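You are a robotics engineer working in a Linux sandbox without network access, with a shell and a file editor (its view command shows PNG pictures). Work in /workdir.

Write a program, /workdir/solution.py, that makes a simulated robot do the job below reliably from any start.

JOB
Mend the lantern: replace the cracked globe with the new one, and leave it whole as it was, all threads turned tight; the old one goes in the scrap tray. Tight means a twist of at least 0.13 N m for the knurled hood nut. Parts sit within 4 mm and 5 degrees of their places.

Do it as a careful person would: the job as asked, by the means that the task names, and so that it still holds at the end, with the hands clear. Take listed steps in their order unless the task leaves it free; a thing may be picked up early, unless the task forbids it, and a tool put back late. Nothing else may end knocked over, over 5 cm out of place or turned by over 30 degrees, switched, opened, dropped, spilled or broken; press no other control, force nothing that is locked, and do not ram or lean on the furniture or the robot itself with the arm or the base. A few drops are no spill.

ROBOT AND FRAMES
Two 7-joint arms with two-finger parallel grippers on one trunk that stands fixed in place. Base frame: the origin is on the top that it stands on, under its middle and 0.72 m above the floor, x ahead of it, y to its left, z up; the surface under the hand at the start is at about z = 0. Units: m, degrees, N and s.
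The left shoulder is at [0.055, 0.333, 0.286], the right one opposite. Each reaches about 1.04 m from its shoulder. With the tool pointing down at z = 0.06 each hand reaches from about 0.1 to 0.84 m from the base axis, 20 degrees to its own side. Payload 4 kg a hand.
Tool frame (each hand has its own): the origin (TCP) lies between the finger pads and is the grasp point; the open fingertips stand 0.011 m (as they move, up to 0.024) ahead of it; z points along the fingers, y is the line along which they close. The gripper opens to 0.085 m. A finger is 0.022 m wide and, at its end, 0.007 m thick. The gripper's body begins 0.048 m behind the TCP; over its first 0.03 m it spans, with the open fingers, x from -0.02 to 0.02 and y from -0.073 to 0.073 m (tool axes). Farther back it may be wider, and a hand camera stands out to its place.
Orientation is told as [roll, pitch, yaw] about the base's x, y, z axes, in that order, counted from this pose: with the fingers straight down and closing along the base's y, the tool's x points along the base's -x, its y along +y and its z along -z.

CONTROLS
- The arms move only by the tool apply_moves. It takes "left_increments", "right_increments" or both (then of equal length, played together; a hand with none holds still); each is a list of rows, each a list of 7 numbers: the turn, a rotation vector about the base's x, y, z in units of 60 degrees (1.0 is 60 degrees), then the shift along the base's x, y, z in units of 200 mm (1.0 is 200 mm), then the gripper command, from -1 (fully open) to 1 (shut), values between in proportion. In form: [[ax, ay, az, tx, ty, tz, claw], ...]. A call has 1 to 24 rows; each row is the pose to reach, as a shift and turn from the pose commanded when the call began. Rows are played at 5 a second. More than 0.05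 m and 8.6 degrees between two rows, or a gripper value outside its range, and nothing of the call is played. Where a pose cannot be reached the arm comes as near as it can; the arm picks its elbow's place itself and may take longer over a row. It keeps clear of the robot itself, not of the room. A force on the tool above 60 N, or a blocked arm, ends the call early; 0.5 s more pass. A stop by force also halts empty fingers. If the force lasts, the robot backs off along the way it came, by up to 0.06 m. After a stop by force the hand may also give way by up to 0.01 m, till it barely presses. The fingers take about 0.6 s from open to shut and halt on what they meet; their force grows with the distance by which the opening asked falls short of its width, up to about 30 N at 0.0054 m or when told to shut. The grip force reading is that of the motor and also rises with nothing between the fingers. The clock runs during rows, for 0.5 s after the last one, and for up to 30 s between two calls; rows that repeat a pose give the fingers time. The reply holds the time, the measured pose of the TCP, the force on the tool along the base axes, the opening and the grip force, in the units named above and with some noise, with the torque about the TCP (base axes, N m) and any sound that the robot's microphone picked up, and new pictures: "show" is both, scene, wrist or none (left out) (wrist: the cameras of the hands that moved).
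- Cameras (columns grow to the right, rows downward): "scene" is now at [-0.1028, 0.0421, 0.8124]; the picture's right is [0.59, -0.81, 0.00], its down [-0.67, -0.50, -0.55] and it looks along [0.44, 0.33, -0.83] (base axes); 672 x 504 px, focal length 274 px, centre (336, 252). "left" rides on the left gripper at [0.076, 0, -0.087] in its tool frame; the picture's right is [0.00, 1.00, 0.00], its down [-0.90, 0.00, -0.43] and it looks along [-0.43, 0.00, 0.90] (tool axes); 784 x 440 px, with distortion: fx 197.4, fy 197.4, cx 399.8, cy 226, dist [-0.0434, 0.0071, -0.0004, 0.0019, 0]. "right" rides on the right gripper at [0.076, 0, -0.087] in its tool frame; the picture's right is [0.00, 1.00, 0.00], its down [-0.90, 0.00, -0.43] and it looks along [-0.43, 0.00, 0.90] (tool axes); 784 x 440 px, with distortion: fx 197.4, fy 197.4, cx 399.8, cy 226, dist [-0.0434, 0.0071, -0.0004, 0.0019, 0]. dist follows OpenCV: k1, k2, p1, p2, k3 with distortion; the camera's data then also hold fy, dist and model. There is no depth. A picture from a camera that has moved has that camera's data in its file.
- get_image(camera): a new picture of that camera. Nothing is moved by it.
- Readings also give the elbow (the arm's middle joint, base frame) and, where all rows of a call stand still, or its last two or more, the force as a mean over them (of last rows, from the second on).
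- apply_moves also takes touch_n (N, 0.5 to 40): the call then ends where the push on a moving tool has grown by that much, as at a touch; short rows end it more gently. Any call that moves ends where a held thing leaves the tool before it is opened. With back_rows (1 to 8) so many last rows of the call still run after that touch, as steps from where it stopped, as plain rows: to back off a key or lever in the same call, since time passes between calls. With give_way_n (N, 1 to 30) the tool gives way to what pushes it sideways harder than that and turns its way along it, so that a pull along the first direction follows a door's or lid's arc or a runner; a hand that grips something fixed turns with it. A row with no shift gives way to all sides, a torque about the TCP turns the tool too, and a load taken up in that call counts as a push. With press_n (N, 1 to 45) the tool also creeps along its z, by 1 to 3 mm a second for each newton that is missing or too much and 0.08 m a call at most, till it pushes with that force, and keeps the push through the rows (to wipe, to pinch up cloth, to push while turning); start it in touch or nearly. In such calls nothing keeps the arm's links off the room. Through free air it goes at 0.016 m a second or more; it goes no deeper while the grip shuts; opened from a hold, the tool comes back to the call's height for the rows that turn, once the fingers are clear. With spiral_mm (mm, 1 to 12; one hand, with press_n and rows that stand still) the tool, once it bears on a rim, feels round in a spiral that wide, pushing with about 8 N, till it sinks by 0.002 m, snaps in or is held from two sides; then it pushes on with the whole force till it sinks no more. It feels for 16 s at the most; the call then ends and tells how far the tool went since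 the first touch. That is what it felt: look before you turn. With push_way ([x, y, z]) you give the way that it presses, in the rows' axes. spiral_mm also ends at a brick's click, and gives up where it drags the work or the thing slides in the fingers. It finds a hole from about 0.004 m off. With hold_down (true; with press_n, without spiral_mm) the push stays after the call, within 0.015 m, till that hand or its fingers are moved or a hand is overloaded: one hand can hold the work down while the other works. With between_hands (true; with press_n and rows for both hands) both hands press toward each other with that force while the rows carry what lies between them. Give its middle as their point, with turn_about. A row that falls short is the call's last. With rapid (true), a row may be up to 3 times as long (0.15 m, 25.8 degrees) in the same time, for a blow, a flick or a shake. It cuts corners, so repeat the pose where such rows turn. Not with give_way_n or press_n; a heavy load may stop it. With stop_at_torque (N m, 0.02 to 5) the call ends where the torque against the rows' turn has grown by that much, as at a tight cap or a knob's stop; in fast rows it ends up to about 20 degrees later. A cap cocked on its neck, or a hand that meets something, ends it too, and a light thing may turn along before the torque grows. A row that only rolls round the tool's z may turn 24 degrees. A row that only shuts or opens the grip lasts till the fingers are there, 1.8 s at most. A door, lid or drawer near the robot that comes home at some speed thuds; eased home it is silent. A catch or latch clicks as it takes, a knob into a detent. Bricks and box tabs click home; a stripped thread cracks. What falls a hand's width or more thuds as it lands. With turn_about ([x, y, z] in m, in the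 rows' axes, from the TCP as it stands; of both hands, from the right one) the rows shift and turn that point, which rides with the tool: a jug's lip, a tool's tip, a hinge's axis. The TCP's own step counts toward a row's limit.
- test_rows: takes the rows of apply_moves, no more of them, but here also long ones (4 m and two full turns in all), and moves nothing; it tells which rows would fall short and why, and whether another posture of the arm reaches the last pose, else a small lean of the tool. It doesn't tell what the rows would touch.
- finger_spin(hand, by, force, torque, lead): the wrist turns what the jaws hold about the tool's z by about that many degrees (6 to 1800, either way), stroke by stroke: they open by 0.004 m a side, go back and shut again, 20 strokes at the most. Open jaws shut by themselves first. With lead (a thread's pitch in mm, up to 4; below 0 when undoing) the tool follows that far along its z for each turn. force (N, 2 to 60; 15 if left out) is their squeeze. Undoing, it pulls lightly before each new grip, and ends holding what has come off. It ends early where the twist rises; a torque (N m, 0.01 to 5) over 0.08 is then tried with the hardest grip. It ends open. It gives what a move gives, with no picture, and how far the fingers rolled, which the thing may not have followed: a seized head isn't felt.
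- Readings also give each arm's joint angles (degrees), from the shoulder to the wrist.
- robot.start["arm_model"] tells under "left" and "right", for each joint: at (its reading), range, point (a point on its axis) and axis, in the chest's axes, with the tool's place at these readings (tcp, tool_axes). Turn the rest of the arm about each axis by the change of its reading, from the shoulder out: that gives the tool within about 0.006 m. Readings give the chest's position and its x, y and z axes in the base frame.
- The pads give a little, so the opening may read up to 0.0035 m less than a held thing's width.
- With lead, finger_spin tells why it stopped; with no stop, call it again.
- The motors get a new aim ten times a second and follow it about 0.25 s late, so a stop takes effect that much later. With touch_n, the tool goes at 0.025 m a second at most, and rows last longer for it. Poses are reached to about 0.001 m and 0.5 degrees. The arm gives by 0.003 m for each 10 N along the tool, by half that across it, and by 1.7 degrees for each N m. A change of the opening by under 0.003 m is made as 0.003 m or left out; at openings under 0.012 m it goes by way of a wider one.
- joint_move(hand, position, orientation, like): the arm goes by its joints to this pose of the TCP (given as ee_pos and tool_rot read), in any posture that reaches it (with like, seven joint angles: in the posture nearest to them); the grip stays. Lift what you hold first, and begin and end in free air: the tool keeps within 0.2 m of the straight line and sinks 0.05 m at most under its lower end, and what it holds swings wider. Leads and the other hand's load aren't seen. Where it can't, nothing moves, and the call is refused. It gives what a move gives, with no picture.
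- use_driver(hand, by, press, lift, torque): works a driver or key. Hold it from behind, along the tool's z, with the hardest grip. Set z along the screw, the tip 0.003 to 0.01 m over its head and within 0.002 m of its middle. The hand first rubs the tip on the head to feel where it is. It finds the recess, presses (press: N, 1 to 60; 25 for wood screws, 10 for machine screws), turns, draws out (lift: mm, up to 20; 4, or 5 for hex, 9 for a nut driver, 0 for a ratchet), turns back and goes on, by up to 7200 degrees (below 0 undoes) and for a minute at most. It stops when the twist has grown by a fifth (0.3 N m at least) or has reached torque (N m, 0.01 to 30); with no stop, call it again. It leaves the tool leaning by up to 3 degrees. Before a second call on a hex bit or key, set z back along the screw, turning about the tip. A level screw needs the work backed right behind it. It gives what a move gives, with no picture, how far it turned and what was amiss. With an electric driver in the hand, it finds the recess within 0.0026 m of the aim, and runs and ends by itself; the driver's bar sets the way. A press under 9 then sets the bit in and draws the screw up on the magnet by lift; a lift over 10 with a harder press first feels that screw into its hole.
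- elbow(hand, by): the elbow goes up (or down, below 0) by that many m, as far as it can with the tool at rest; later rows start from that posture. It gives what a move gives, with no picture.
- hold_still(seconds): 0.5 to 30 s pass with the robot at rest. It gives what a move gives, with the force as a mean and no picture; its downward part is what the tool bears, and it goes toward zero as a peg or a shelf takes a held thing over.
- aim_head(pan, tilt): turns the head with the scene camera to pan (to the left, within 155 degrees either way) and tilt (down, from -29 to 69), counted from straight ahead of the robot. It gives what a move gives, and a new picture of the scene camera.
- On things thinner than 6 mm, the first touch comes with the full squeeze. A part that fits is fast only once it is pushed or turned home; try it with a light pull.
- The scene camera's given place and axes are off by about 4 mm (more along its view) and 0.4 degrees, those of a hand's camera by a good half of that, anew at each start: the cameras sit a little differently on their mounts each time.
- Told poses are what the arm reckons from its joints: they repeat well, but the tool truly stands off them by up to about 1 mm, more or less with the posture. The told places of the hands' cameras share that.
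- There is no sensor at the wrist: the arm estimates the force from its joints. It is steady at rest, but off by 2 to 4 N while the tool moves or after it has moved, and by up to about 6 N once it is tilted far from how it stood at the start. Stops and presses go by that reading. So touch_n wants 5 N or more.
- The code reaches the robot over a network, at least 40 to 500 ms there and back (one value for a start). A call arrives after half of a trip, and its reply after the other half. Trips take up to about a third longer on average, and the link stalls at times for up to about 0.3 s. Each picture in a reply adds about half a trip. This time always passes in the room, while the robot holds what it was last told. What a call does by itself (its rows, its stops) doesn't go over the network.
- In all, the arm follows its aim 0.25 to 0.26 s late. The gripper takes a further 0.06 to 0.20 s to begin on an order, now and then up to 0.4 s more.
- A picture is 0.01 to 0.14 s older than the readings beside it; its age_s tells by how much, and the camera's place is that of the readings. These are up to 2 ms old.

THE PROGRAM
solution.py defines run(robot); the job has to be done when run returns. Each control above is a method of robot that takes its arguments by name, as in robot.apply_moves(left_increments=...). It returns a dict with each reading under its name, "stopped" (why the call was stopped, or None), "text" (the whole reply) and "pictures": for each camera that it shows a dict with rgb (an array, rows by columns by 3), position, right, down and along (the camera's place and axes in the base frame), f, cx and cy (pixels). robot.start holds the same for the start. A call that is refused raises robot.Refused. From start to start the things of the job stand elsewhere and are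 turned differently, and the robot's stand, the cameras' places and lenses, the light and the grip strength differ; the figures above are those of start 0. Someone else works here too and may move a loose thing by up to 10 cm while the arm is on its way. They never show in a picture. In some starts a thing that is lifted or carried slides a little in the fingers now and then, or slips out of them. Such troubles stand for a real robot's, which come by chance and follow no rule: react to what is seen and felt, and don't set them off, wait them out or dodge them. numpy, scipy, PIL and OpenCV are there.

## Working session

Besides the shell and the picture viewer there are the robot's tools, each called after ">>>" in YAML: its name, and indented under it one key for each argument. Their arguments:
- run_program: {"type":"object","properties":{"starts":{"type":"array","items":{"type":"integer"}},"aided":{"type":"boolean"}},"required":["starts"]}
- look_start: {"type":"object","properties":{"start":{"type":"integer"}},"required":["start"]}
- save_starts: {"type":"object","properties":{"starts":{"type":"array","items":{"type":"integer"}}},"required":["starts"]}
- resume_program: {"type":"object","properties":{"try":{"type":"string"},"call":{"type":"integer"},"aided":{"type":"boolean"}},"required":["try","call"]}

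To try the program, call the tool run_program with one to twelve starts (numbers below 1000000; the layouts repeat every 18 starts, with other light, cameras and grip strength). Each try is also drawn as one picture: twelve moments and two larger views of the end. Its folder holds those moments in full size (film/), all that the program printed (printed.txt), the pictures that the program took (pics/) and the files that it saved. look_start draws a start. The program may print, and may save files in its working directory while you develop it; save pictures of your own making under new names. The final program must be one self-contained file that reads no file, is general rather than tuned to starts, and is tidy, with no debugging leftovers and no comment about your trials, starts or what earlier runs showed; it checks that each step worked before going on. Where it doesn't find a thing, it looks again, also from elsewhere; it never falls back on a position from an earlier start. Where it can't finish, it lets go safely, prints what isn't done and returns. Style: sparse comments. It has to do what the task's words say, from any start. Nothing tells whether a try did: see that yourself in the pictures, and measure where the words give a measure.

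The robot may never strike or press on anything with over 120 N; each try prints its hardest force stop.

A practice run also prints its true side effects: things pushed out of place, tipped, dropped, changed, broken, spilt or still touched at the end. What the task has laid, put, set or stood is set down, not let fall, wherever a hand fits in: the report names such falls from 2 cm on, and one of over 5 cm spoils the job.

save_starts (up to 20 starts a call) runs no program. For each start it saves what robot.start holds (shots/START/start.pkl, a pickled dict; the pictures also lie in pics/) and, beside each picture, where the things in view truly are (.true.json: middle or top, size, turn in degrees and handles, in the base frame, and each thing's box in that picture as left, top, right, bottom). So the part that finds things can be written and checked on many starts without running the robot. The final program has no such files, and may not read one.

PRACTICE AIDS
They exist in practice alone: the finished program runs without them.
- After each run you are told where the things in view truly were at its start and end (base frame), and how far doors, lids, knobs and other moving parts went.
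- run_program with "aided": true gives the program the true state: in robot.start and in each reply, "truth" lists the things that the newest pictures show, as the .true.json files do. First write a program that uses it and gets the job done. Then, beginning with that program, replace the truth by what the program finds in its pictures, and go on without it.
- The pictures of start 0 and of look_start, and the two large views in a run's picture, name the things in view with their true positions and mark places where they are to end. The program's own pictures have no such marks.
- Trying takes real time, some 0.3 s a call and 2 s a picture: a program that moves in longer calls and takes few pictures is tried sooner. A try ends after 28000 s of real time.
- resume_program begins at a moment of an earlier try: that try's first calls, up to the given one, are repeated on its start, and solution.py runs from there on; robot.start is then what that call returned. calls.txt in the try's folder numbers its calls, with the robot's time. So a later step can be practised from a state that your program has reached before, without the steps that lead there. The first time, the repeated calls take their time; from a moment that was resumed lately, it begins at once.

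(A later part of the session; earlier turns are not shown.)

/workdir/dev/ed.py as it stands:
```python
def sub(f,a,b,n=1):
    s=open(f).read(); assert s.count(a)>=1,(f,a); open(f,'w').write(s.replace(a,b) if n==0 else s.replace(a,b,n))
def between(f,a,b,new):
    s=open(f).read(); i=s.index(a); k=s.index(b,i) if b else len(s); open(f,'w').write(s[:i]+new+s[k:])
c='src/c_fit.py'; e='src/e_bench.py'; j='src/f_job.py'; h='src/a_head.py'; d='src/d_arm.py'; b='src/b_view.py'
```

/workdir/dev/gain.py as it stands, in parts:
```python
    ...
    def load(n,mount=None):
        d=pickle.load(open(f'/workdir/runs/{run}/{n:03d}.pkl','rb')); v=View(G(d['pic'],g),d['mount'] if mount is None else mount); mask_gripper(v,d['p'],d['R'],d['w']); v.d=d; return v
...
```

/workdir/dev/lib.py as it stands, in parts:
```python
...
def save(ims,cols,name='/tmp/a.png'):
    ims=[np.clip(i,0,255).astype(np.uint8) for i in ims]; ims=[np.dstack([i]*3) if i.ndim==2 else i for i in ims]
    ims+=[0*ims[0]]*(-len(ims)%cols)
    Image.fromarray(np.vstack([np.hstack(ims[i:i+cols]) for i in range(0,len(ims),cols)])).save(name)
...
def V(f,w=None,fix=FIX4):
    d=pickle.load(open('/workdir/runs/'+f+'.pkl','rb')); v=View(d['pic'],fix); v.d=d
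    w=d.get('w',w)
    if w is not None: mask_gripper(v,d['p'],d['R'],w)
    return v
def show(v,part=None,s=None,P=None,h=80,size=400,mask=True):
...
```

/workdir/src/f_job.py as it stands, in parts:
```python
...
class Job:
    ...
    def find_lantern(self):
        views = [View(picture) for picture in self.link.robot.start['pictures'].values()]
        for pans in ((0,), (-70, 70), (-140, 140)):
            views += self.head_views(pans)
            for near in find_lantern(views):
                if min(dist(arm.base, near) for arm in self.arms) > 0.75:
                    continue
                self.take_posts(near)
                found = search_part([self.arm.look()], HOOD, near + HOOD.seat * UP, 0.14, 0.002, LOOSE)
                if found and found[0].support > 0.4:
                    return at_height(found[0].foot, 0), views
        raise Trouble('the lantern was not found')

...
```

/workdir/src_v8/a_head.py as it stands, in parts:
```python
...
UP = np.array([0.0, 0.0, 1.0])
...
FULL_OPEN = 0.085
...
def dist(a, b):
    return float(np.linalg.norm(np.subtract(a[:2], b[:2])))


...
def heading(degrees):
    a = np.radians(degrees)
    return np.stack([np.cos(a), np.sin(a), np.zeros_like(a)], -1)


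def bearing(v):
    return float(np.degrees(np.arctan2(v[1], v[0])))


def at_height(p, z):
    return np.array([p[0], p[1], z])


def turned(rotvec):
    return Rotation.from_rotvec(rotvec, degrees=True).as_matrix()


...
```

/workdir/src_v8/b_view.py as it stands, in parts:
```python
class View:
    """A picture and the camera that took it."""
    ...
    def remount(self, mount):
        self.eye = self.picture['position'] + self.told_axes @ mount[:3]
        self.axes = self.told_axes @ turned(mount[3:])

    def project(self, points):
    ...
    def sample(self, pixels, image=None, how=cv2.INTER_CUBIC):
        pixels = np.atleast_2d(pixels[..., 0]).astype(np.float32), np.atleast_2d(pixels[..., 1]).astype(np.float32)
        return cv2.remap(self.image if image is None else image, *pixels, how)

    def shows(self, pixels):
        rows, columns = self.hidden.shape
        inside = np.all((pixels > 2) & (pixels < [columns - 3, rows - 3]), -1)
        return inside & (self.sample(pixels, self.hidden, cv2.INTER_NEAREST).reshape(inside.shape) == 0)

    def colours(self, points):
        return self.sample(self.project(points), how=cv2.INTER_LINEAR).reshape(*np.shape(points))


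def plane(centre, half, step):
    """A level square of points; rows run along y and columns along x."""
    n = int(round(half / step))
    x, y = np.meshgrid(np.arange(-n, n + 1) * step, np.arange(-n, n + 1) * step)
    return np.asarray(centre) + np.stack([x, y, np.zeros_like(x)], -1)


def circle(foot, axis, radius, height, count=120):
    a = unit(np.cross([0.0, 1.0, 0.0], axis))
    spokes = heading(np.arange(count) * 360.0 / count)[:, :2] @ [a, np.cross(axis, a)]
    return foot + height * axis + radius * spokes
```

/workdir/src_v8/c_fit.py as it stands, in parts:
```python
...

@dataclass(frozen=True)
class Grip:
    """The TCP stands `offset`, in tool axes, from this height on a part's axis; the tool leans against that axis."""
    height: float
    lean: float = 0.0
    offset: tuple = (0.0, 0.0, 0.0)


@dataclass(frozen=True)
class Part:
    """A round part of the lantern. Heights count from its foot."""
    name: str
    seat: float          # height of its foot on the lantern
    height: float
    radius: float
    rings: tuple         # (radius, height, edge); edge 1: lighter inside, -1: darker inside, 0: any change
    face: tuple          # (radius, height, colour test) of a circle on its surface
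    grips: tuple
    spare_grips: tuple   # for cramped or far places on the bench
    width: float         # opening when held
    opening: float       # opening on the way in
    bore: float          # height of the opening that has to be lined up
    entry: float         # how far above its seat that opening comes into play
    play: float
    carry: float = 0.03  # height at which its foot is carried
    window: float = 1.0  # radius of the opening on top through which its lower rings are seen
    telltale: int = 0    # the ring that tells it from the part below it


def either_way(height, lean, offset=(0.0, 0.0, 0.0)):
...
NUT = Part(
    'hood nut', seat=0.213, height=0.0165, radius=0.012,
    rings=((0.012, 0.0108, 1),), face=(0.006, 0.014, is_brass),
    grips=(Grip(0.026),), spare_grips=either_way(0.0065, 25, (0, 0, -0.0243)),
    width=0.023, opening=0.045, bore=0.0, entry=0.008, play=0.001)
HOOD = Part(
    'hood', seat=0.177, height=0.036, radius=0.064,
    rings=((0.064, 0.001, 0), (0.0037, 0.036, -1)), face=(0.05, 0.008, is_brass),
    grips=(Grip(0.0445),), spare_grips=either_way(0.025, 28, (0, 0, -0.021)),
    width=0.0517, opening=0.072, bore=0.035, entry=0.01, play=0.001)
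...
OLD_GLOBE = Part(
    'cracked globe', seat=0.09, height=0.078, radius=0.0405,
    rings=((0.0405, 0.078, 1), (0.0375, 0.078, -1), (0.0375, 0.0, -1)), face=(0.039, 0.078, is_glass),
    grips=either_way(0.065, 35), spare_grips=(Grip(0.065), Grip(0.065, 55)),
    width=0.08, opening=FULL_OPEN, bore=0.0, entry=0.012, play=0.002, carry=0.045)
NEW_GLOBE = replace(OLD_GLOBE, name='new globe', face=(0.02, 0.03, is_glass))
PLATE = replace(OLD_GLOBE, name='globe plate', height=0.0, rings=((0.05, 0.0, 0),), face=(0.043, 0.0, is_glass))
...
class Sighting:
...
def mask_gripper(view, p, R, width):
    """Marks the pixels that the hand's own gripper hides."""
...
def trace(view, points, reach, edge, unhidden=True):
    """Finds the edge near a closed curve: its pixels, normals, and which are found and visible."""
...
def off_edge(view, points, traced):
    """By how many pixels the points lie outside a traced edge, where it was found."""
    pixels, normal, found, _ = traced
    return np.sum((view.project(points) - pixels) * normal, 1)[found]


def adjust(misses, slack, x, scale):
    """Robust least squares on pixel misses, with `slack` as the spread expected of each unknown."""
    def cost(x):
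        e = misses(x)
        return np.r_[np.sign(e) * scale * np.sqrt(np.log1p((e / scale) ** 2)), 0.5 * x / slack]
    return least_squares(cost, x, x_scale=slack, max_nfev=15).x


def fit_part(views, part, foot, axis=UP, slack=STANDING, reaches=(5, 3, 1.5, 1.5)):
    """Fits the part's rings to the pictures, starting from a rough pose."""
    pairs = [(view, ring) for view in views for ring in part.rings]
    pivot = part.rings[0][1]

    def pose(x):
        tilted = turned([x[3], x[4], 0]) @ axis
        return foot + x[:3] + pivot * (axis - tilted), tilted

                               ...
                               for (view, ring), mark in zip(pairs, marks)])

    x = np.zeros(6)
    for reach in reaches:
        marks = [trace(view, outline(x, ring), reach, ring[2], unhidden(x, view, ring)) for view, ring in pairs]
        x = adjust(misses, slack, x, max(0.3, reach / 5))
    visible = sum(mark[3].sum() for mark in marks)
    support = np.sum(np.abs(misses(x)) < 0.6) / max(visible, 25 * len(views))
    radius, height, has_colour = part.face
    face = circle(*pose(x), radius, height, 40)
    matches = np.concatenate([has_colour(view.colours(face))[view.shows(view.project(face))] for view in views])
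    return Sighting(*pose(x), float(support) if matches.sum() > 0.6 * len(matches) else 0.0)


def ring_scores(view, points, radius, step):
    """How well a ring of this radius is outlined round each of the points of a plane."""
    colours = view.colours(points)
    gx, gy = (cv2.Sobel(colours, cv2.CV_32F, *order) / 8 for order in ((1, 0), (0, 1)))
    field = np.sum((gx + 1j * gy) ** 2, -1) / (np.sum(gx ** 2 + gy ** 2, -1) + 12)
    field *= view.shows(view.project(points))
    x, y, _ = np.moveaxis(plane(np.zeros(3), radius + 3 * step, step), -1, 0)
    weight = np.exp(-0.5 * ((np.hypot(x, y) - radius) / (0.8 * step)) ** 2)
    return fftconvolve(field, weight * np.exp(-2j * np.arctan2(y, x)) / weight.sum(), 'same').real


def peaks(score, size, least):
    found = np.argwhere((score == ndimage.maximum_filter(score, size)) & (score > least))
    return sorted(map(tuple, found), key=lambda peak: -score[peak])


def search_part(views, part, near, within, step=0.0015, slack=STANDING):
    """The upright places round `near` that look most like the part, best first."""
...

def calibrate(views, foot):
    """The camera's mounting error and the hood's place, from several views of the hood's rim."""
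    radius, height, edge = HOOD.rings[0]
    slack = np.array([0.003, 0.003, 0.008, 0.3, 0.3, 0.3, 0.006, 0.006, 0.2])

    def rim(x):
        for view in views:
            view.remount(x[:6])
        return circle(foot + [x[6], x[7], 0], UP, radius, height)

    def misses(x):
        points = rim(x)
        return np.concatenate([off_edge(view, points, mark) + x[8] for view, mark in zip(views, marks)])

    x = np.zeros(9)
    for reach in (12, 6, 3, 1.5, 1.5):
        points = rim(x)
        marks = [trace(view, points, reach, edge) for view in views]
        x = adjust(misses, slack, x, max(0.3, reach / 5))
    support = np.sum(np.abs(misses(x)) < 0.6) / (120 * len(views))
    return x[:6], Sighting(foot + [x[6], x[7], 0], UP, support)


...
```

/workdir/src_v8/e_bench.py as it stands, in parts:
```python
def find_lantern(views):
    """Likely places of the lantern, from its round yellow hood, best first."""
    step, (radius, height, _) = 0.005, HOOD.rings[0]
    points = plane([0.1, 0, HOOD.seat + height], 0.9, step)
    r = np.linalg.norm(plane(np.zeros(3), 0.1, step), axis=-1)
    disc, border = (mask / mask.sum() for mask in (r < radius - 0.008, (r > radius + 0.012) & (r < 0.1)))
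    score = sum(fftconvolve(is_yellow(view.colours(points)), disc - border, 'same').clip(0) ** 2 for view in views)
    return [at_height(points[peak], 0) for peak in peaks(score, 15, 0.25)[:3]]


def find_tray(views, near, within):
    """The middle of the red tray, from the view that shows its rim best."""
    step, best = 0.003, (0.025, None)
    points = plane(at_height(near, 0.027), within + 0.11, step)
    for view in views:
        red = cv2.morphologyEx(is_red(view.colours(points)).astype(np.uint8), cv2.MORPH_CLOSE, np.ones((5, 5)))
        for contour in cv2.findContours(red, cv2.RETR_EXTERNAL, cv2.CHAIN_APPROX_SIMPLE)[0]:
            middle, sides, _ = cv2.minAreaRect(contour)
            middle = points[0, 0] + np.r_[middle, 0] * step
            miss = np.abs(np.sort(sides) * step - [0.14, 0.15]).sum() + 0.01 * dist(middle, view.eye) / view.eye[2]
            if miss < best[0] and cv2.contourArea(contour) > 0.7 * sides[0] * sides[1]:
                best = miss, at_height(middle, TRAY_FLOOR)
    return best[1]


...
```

```bash
cd /workdir && python - <<'EOF'
exec(open('/workdir/dev/ed.py').read())
sub(c, '''@dataclass(frozen=True)
class Part:''', '''@dataclass(frozen=True)
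class Fallen:
    """How a part that has fallen over is told and taken. These grips lean against the vertical."""
    outline: tuple         # (radius, height) of the circles that bound it
    has_colour: object
    grips: tuple           # closing across its axis; the first one is for turning it up
    end_grips: tuple = ()  # closing along its axis


@dataclass(frozen=True)
class Part:''')
sub(c, '''    telltale: int = 0    # the ring that tells it from the part below it
''', '''    telltale: int = 0    # the ring that tells it from the part below it
    fallen: Fallen = None
''')
sub(c, '''    width=0.023, opening=0.045, bore=0.0, entry=0.008, play=0.001)
''', '''    width=0.023, opening=0.045, bore=0.0, entry=0.008, play=0.001,
    fallen=Fallen(((0.012, 0.0), (0.012, 0.0108), (0.006, 0.0147), (0.003, 0.0161)), is_brass,
                  (Grip(0.0055, 45, (0, 0, -0.0232)), *(Grip(0.0055, lean, (0, 0, -0.019)) for lean in (0, 30, -30)))))
UPTURNED_NUT = replace(NUT, rings=((0.012, NUT.height, 1), (0.003, NUT.height, -1)))
''')
sub(c, '''    width=0.08, opening=FULL_OPEN, bore=0.0, entry=0.012, play=0.002, carry=0.045)
''', '''    width=0.08, opening=FULL_OPEN, bore=0.0, entry=0.012, play=0.002, carry=0.045,
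    fallen=Fallen(((0.0405, 0.0), (0.0405, 0.078)), is_steel, tuple(Grip(0.065, lean) for lean in (55, 30, 0)),
                  tuple(Grip(0.039, lean, (0, 0, -0.031)) for lean in (0, 30, -30))))
''')
sub(c, '''def calibrate(views, foot):''', '''def fit_lying(views, part, place, yaw, reaches):
    """Fits the outline of a part that lies on its side, starting from a rough place and heading of its axis."""
    ahead = heading(0.0)
    corners = np.vstack([circle(-part.height / 2 * ahead, ahead, *ring, 24) for ring in part.fallen.outline])

    def placed(x, points):
        return place + [x[0], x[1], part.radius] + points @ turned((yaw + x[2]) * UP).T

    def outline(x, view):
        pixels = view.project(placed(x, corners))
        hull = cv2.convexHull(pixels.astype(np.float32), returnPoints=False)[:, 0]
        hull = np.r_[hull, hull[0]]
        along = np.cumsum(np.r_[0, np.linalg.norm(np.diff(pixels[hull], axis=0), axis=1)])
        return np.transpose([np.interp(np.arange(60) * along[-1] / 60, along, row) for row in corners[hull].T])

    def misses(x):
        return np.concatenate([off_edge(view, placed(x, points), mark) + x[3]
                               for view, points, mark in zip(views, outlines, marks)])

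    x = np.zeros(4)
    for reach in reaches:
        outlines = [outline(x, view) for view in views]
        marks = [trace(view, placed(x, points), reach, 0) for view, points in zip(views, outlines)]
        x = adjust(misses, np.array([0.006, 0.006, 15.0, 0.15]), x, max(0.3, reach / 5))
    support = np.sum(np.abs(misses(x)) < 0.6) / max(sum(mark[3].sum() for mark in marks), 25 * len(views))
    return Sighting(placed(x, -part.height / 2 * ahead), heading(yaw + x[2]), float(support))


def search_lying(views, part, place):
    """The best fit of the part lying on its side at about this place."""
    fits = (fit_lying(views, part, place, yaw, (6, 3, 1.5)) for yaw in np.arange(0.0, 360, 30))
    return max(fits, key=lambda sighting: sighting.support)


def calibrate(views, foot):''')
between(e, 'def find_lantern(views):', 'def find_tray', '''def find_patches(views, has_colour, centre, within, radius):
    """The places on a level plane where the pictures show a patch of this colour and size, best first."""
    step = min(0.005, radius / 5)
    points, r = plane(centre, within, step), np.linalg.norm(plane(np.zeros(3), 1.56 * radius, step), axis=-1) / radius
    disc, border = (mask / mask.sum() for mask in (r < 0.875, (r > 1.19) & (r < 1.56)))
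    score = sum(fftconvolve(has_colour(view.colours(points)) & view.shows(view.project(points)),
                            disc - border, 'same').clip(0) ** 2 for view in views)
    return [at_height(points[peak], 0) for peak in peaks(score, 15, 0.25)]


''')
sub(j, "for near in find_lantern(views):", "for near in find_patches(views, is_yellow, [0.1, 0, HOOD.seat], 0.9, HOOD.radius)[:3]:")
EOF
cat > dev/tl3.py <<'EOF'
exec(open('/workdir/dev/lib.py').read())
import time,re
def views(run,ns):
    out=[]
    for n in ns:
        v=V(f'{run}/{n}',fix=np.zeros(6)); v.remount(v.d['mount']); out.append(v)
    return out
def pk(run,a,b): return [f.split('/')[-1][:3] for f in sorted(glob.glob(f'/workdir/runs/{run}/[0-9][0-9][0-9].pkl')) if a<int(f.split('/')[-1][:3])<=b]
TN = {'hood nut': NUT, 'cracked globe':OLD_GLOBE,'new globe':NEW_GLOBE}
cases=[]
for f in sorted(glob.glob('/workdir/runs/024_*/log.txt')):
    run=f.split('/')[-2]
    for l in open(f):
        m=re.match(r'DROP (hood nut|cracked globe|new globe) .* (\d+) (\{.*)',l)
        if m:
            t=eval(m[3])
            if 0<t['centre'][2]<.06: cases.append((run,TN[m[1]],int(m[2]),t))
if __name__=='__main__':
  for run,part,n0,t in cases:
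    ns=pk(run,n0,n0+18)[:6]; vs=views(run,ns); c=np.array(t['centre'])
    t0=time.time()
    P=find_patches(vs,part.fallen.has_colour,at_height(c+[.03,.02,0],part.radius),.5,1.1*part.radius)
    k=[i for i,p in enumerate(P) if dist(p,c)<.02]; t1=time.time()
    res=[search_lying(vs,part,p) for p in P[:6]]
    print(run[9:],part.name[:5],'tilt',t['tilt'],'nv',len(vs),'patch rank',k,'of',len(P),[round(dist(P[i],c)*1e3) for i in k],'| sup',[f"{s.support:.2f}"+('*' if dist(s.foot+s.axis*part.height/2,c)<.01 else '') for s in res],f'{t1-t0:.1f}s {time.time()-t1:.1f}s')
EOF
python dev/tl3.py
```

```text
50 hood  tilt 88 nv 6 patch rank [0] of 73 [1] | sup ['0.61*', '0.33', '0.40', '0.45', '0.40', '0.28'] 0.1s 5.8s
50 crack tilt 90 nv 6 patch rank [0] of 23 [0] | sup ['0.68*', '0.22', '0.23', '0.36', '0.28', '0.20'] 0.0s 5.8s
50 new g tilt 90 nv 6 patch rank [1] of 38 [7] | sup ['0.27', '0.82*', '0.31', '0.24', '0.23', '0.31'] 0.0s 6.0s
51 hood  tilt 0 nv 6 patch rank [0] of 97 [2] | sup ['0.45*', '0.45', '0.31', '0.32', '0.66', '0.47'] 0.1s 5.7s
51 crack tilt 90 nv 5 patch rank [1] of 41 [5] | sup ['0.24', '0.65*', '0.26', '0.18', '0.19', '0.35'] 0.0s 4.9s
52 hood  tilt 0 nv 6 patch rank [0] of 20 [2] | sup ['0.64*', '0.35', '0.50', '0.25', '0.56', '0.35'] 0.1s 5.5s
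53 hood  tilt 0 nv 6 patch rank [0] of 90 [1] | sup ['0.71*', '0.36', '0.50', '0.46', '0.42', '0.33'] 0.1s 5.5s
53 new g tilt 180 nv 6 patch rank [] of 46 [] | sup ['0.35', '0.28', '0.25', '0.27', '0.29', '0.24'] 0.0s 5.8s
54 hood  tilt 0 nv 6 patch rank [0] of 51 [2] | sup ['0.62*', '0.38', '0.45', '0.49', '0.41', '0.23'] 0.1s 5.8s
54 crack tilt 90 nv 6 patch rank [0] of 19 [11] | sup ['0.76*', '0.28', '0.21', '0.26', '0.24', '0.30'] 0.0s 6.2s
54 new g tilt 90 nv 6 patch rank [2] of 36 [11] | sup ['0.32', '0.65', '0.68*', '0.29', '0.27', '0.28'] 0.1s 6.1s
55 hood  tilt 0 nv 6 patch rank [0] of 152 [2] | sup ['0.65*', '0.36', '0.43', '0.59', '0.49', '0.35'] 0.1s 6.3s
55 crack tilt 90 nv 6 patch rank [3] of 30 [7] | sup ['0.32', '0.31', '0.32', '0.62*', '0.28', '0.27'] 0.1s 6.5s
57 hood  tilt 180 nv 6 patch rank [0] of 63 [2] | sup ['0.56*', '0.46', '0.47', '0.42', '0.32', '0.26'] 0.1s 6.5s
58 hood  tilt 0 nv 6 patch rank [0] of 39 [2] | sup ['0.63*', '0.38', '0.49', '0.34', '0.35', '0.41'] 0.1s 6.0s
59 hood  tilt 180 nv 6 patch rank [0] of 122 [2] | sup ['0.67*', '0.51', '0.60', '0.26', '0.50', '0.37'] 0.1s 6.0s
59 new g tilt 90 nv 5 patch rank [1] of 19 [5] | sup ['0.32', '0.88*', '0.29', '0.32', '0.34', '0.28'] 0.0s 5.3s
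60 crack tilt 90 nv 5 patch rank [1] of 31 [5] | sup ['0.23', '0.68*', '0.32', '0.28', '0.20', '0.20'] 0.0s 5.2s
60 new g tilt 90 nv 6 patch rank [4] of 33 [5] | sup ['0.27', '0.70', '0.31', '0.18', '0.92*', '0.29'] 0.0s 5.8s
62 hood  tilt 0 nv 5 patch rank [0] of 121 [2] | sup ['0.68*', '0.38', '0.32', '0.21', '0.25', '0.30'] 0.1s 4.9s
```

```bash
cd /workdir && cat > dev/tl4.py <<'EOF'
__name__='x'
exec(open('/workdir/dev/tl3.py').read())
for run,part,n0,t in cases:
    c=np.array(t['centre'])
    allv=views(run,pk(run,n0,n0+34)); 
    close=[v for v in allv if np.linalg.norm(v.eye-c)<.29][:3]; far=allv[:6]
    for tag,vs in (('close',close),('mix',close+far[1:4]),('far',far)):
        if not vs or (tag=='mix' and not close) or (tag=='far' and close): continue
        place=at_height(c+[.003,-.002,0],0.004*(c[2]>.043))
        s=search_lying(vs,part,place); mid=s.foot+s.axis*part.height/2
        ups=[(search_part(vs,m,place,.03) or [Sighting(0,0,0)])[0].support for m in ((NUT,UPTURNED_NUT) if part is NUT else (part,))]
        alt=fit_lying(vs,part,at_height(mid,place[2]),bearing(s.axis)+180,(3,1.5,1.5)).support
        print(run[9:],part.name[:5],tag,'tilt',t['tilt'],'yaw',t['yaw'],f'| lying {s.support:.2f} (rev {alt:.2f}) yaw {bearing(s.axis):.0f} err',((mid-c)*1e3).round(1),'| up',np.round(ups,2))
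EOF
python dev/tl4.py
```

```text
50 hood  close tilt 88 yaw 156.0 | lying 0.51 (rev 0.37) yaw 71 err [ 0.6 -0.3  1. ] | up [0.25 0.19]
50 hood  mix tilt 88 yaw 156.0 | lying 0.55 (rev 0.54) yaw -110 err [-0.6 -4.5  1. ] | up [0.34 0.22]
50 crack close tilt 90 yaw 165.0 | lying 0.66 (rev 0.63) yaw 75 err [0.6 0.8 0.5] | up [0.19]
50 crack mix tilt 90 yaw 165.0 | lying 0.58 (rev 0.58) yaw 75 err [0.7 0.8 0.5] | up [0.19]
50 new g close tilt 90 yaw -24.0 | lying 0.94 (rev 0.97) yaw 66 err [ 0.7 -0.5 -0.5] | up [0.11]
50 new g mix tilt 90 yaw -24.0 | lying 0.89 (rev 0.87) yaw 66 err [ 0.8 -0.4 -0.5] | up [0.13]
51 hood  far tilt 0 yaw -58.0 | lying 0.45 (rev 0.42) yaw -10 err [2.4 0.3 4. ] | up [0.56 0.27]
51 crack far tilt 90 yaw -62.0 | lying 0.66 (rev 0.65) yaw 29 err [-0.1 -1.6 -0.5] | up [0.19]
52 hood  far tilt 0 yaw -172.0 | lying 0.64 (rev 0.58) yaw -31 err [ 1.5 -2.3  4. ] | up [0.81 0.45]
53 hood  far tilt 0 yaw 3.0 | lying 0.71 (rev 0.50) yaw 38 err [4.9 2.  4. ] | up [0.86 0.5 ]
53 new g close tilt 180 yaw 93.0 | lying 0.33 (rev 0.35) yaw 62 err [-0.  -1.2  1.5] | up [0.68]
53 new g mix tilt 180 yaw 93.0 | lying 0.31 (rev 0.35) yaw 36 err [ 2.  -2.   1.5] | up [0.59]
54 hood  far tilt 0 yaw -16.0 | lying 0.63 (rev 0.54) yaw -42 err [-0.2 -3.   4. ] | up [0.83 0.48]
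54 crack close tilt 90 yaw 87.0 | lying 0.74 (rev 0.76) yaw -3 err [ 0.  -1.3 -0.5] | up [0.18]
54 crack mix tilt 90 yaw 87.0 | lying 0.60 (rev 0.62) yaw -3 err [-0.7 -1.6 -0.5] | up [0.18]
54 new g far tilt 90 yaw 150.0 | lying 0.68 (rev 0.70) yaw 59 err [-1.5 -1.1 -0.5] | up [0.2]
55 hood  far tilt 0 yaw 14.0 | lying 0.65 (rev 0.65) yaw 115 err [-1.2  3.1  4. ] | up [0.95 0.5 ]
55 crack far tilt 90 yaw 14.0 | lying 0.63 (rev 0.63) yaw 103 err [-0.1 -0.8 -0.5] | up [0.19]
57 hood  close tilt 180 yaw 44.0 | lying 0.54 (rev 0.31) yaw 38 err [2.4 2.9 4. ] | up [0.88 0.82]
57 hood  mix tilt 180 yaw 44.0 | lying 0.51 (rev 0.32) yaw 151 err [-3.7  2.4  4. ] | up [0.69 0.65]
58 hood  far tilt 0 yaw -163.0 | lying 0.62 (rev 0.61) yaw -82 err [ 0.5 -1.3  4. ] | up [0.85 0.51]
59 hood  close tilt 180 yaw -14.0 | lying 0.59 (rev 0.36) yaw 72 err [1.1 4.  4. ] | up [0.92 0.84]
59 hood  mix tilt 180 yaw -14.0 | lying 0.65 (rev 0.36) yaw -107 err [-1.2 -3.4  4. ] | up [0.96 0.9 ]
59 new g far tilt 90 yaw 55.0 | lying 0.86 (rev 0.85) yaw 145 err [ 1.2 -0.1 -0.5] | up [0.14]
60 crack far tilt 90 yaw 39.0 | lying 0.69 (rev 0.68) yaw 130 err [ 0.   0.1 -0.5] | up [0.2]
60 new g close tilt 90 yaw -23.0 | lying 0.93 (rev 0.91) yaw 66 err [ 0.2  0.2 -0.5] | up [0.13]
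60 new g mix tilt 90 yaw -23.0 | lying 0.89 (rev 0.88) yaw 66 err [ 0.   0.3 -0.5] | up [0.15]
62 hood  far tilt 0 yaw -61.0 | lying 0.65 (rev 0.64) yaw -56 err [ 0.5 -1.7  4. ] | up [0.75 0.55]
```

```bash
cd /workdir && cat > dev/tl5.py <<'EOF'
__name__='x'
exec(open('/workdir/dev/tl3.py').read())
import random; random.seed(0)
def ratio(v,foot):
    mid,face=(v.colours(circle(foot,UP,r,NUT.height,24))[...,0].mean() for r in (0.0012,0.0075))
    return mid/face
res={0:[],180:[]}
fs=glob.glob('/workdir/runs/024_start5[79]/[0-9][0-9][0-9].pkl')+random.sample(glob.glob('/workdir/runs/03[012]_*/[0-9][0-9][0-9].pkl'),900)
for f in fs:
    d=pickle.load(open(f,'rb'))
    for t in d['truth'] or []:
        if t['name']=='knurled hood nut' and t['tilt'] in (0,180) and 0<t['centre'][2]<.01:
            c=np.array(t['centre']); D=np.linalg.norm(d['pic']['position']-c); up=(d['pic']['position']-c)[2]/D
            if .15<D<.42 and up>.8:
                v=View(d['pic'],d['mount']); mask_gripper(v,d['p'],d['R'],d['w'])
                s=fit_part([v],NUT,at_height(c,0))
                if s.support>.5: res[t['tilt']].append((D,up,ratio(v,s.foot)))
for k,r in res.items():
    r=np.array(r)
    for lo,hi in ((.15,.3),(.3,.42)):
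        m=(r[:,0]>lo)&(r[:,0]<=hi); print(k,lo,m.sum(),np.percentile(r[m,2],[0,5,50,95,100]).round(2))
run,part,n0,t=cases[0]; c=np.array(t['centre'])
allv=views(run,pk(run,n0,n0+34)); close=[v for v in allv if np.linalg.norm(v.eye-c)<.29][:3]
ims=[]
for yaw in (70,250):
  s=fit_lying(close,NUT,at_height(c,0),yaw,(6,3,1.5,1.5)); print(s)
  for v in close:
    im=show(v,P=c,h=18,size=360,mask=False); u=v.project(c).round()
    for r,z in NUT.fallen.outline:
        for p in (v.project(circle(s.foot,s.axis,r,z,24))-u+18.5)*10-.5: cv2.circle(im,tuple(p.round().astype(int)),2,(255,0,0),-1)
    ims.append(im)
save(ims,3)
EOF
python dev/tl5.py
```

```text
0 0.15 77 [0.93 0.95 1.08 1.28 1.32]
0 0.3 94 [0.   0.99 1.1  1.18 1.38]
180 0.15 7 [0.22 0.25 0.41 0.48 0.49]
180 0.3 12 [0.4  0.43 0.6  0.95 1.1 ]
Sighting(foot=array([0.44, 0.21, 0.01]), axis=array([0.38, 0.93, 0.  ]), support=0.48333333333333334)
Sighting(foot=array([0.45, 0.22, 0.01]), axis=array([-0.35, -0.94,  0.  ]), support=0.4777777777777778)
```

View /tmp/a.png

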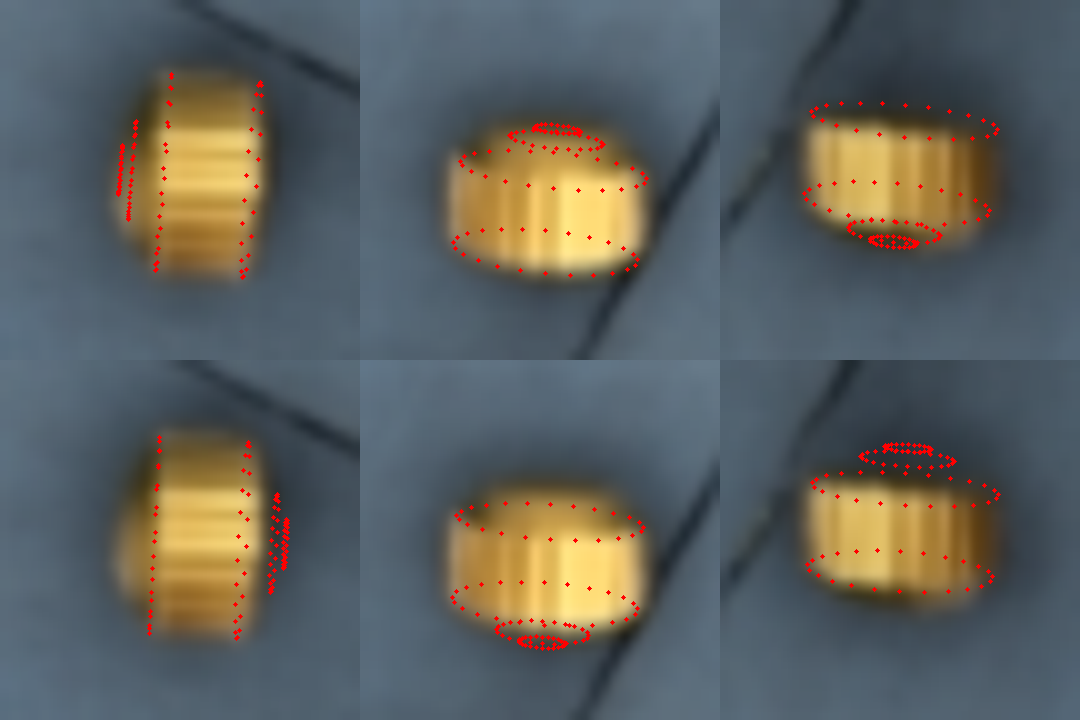

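```bash
cd /workdir && python - <<'EOF'
exec(open('/workdir/dev/ed.py').read())
sub(c, "UPTURNED_NUT = replace(NUT, rings=((0.012, NUT.height, 1), (0.003, NUT.height, -1)))\n", "")
sub(c, '''def fit_part(views''', '''def face_share(views, part, foot, axis):
    """How much of what is seen of the part's face has the right colour."""
    radius, height, has_colour = part.face
    face = circle(foot, axis, radius, height, 40)
    matches = np.concatenate([has_colour(view.colours(face))[view.shows(view.project(face))] for view in views])
    return matches.sum() / max(len(matches), 1)


def fit_part(views''')
between(c, "    radius, height, has_colour = part.face\n    face = circle(*pose(x)", "\n\ndef ring_scores", "    return Sighting(*pose(x), float(support) if face_share(views, part, *pose(x)) > 0.6 else 0.0)\n")
sub(c, "    return Sighting(placed(x, -part.height / 2 * ahead), heading(yaw + x[2]), float(support))\n",
"""    foot, axis = placed(x, -part.height / 2 * ahead), heading(yaw + x[2])
    return Sighting(foot, axis, float(support * face_share(views, part, foot, axis)))
""")
EOF
cat > dev/tl6.py <<'EOF'
__name__='x'
exec(open('/workdir/dev/tl3.py').read())
for run,part,n0,t in cases:
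    if t['tilt']<60 or t['tilt']>120: continue
    ns=pk(run,n0,n0+18)[:6]; vs=views(run,ns); c=np.array(t['centre'])
    T={x['name']:np.array(x['centre']) for v in vs for x in v.d['truth'] if 'centre' in x and x['name']!=t['name'] and 'leaflet' not in x['name'] and 'scrap' not in x['name']}
    P=find_patches(vs,part.fallen.has_colour,at_height(c+[.03,.02,0],part.radius),.5,1.1*part.radius)
    P=[p for p in P if all(dist(p,q)>.04 for q in T.values())]
    res=[search_lying(vs,part,p) for p in P[:6]]
    print(run[9:],part.name[:5],[f"{s.support:.2f}"+('*' if dist(s.foot+s.axis*part.height/2,c)<.01 else '') for s in res],round(bearing(res[0].axis)))
    if part is NUT:
        allv=views(run,pk(run,n0,n0+200))
        for lo,hi in ((0,.29),(.29,.4),(.4,.5)):
          vs=[v for v in allv if lo<np.linalg.norm(v.eye-c)<hi and v.shows(v.project(c[None]))[0]][:5]
          print('  ',lo,len(vs),[(round(bearing(s.axis)),round(s.support,2)) for s in (fit_lying(vs,NUT,at_height(c,0),y,(6,3,1.5)) for y in (70,250))])
EOF
python dev/tl6.py
```

```text
50 hood  ['0.60*', '0.25', '0.39', '0.40', '0.19', '0.11'] 68
   0 4 [(70, 0.52), (-115, 0.22)]
   0.29 5 [(71, 0.72), (-124, 0.45)]
   0.4 5 [(69, 0.52), (-114, 0.51)]
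50 crack ['0.64*', '0.22', '0.23', '0.36', '0.25', '0.20'] 75
50 new g ['0.82*', '0.23', '0.31', '0.19', '0.13', '0.18'] 66
51 crack ['0.65*', '0.18', '0.19', '0.35', '0.20', '0.21'] 29
54 crack ['0.76*', '0.21', '0.24', '0.24', '0.21', '0.20'] -3
54 new g ['0.68*', '0.27', '0.28', '0.29', '0.22', '0.31'] 59
55 crack ['0.32', '0.31', '0.62*', '0.27', '0.20', '0.21'] -8
59 new g ['0.32', '0.88*', '0.29', '0.32', '0.34', '0.28'] 114
60 crack ['0.68*', '0.32', '0.28', '0.20', '0.20', '0.32'] 130
60 new g ['0.31', '0.18', '0.92*', '0.26', '0.15', '0.20'] 57
```

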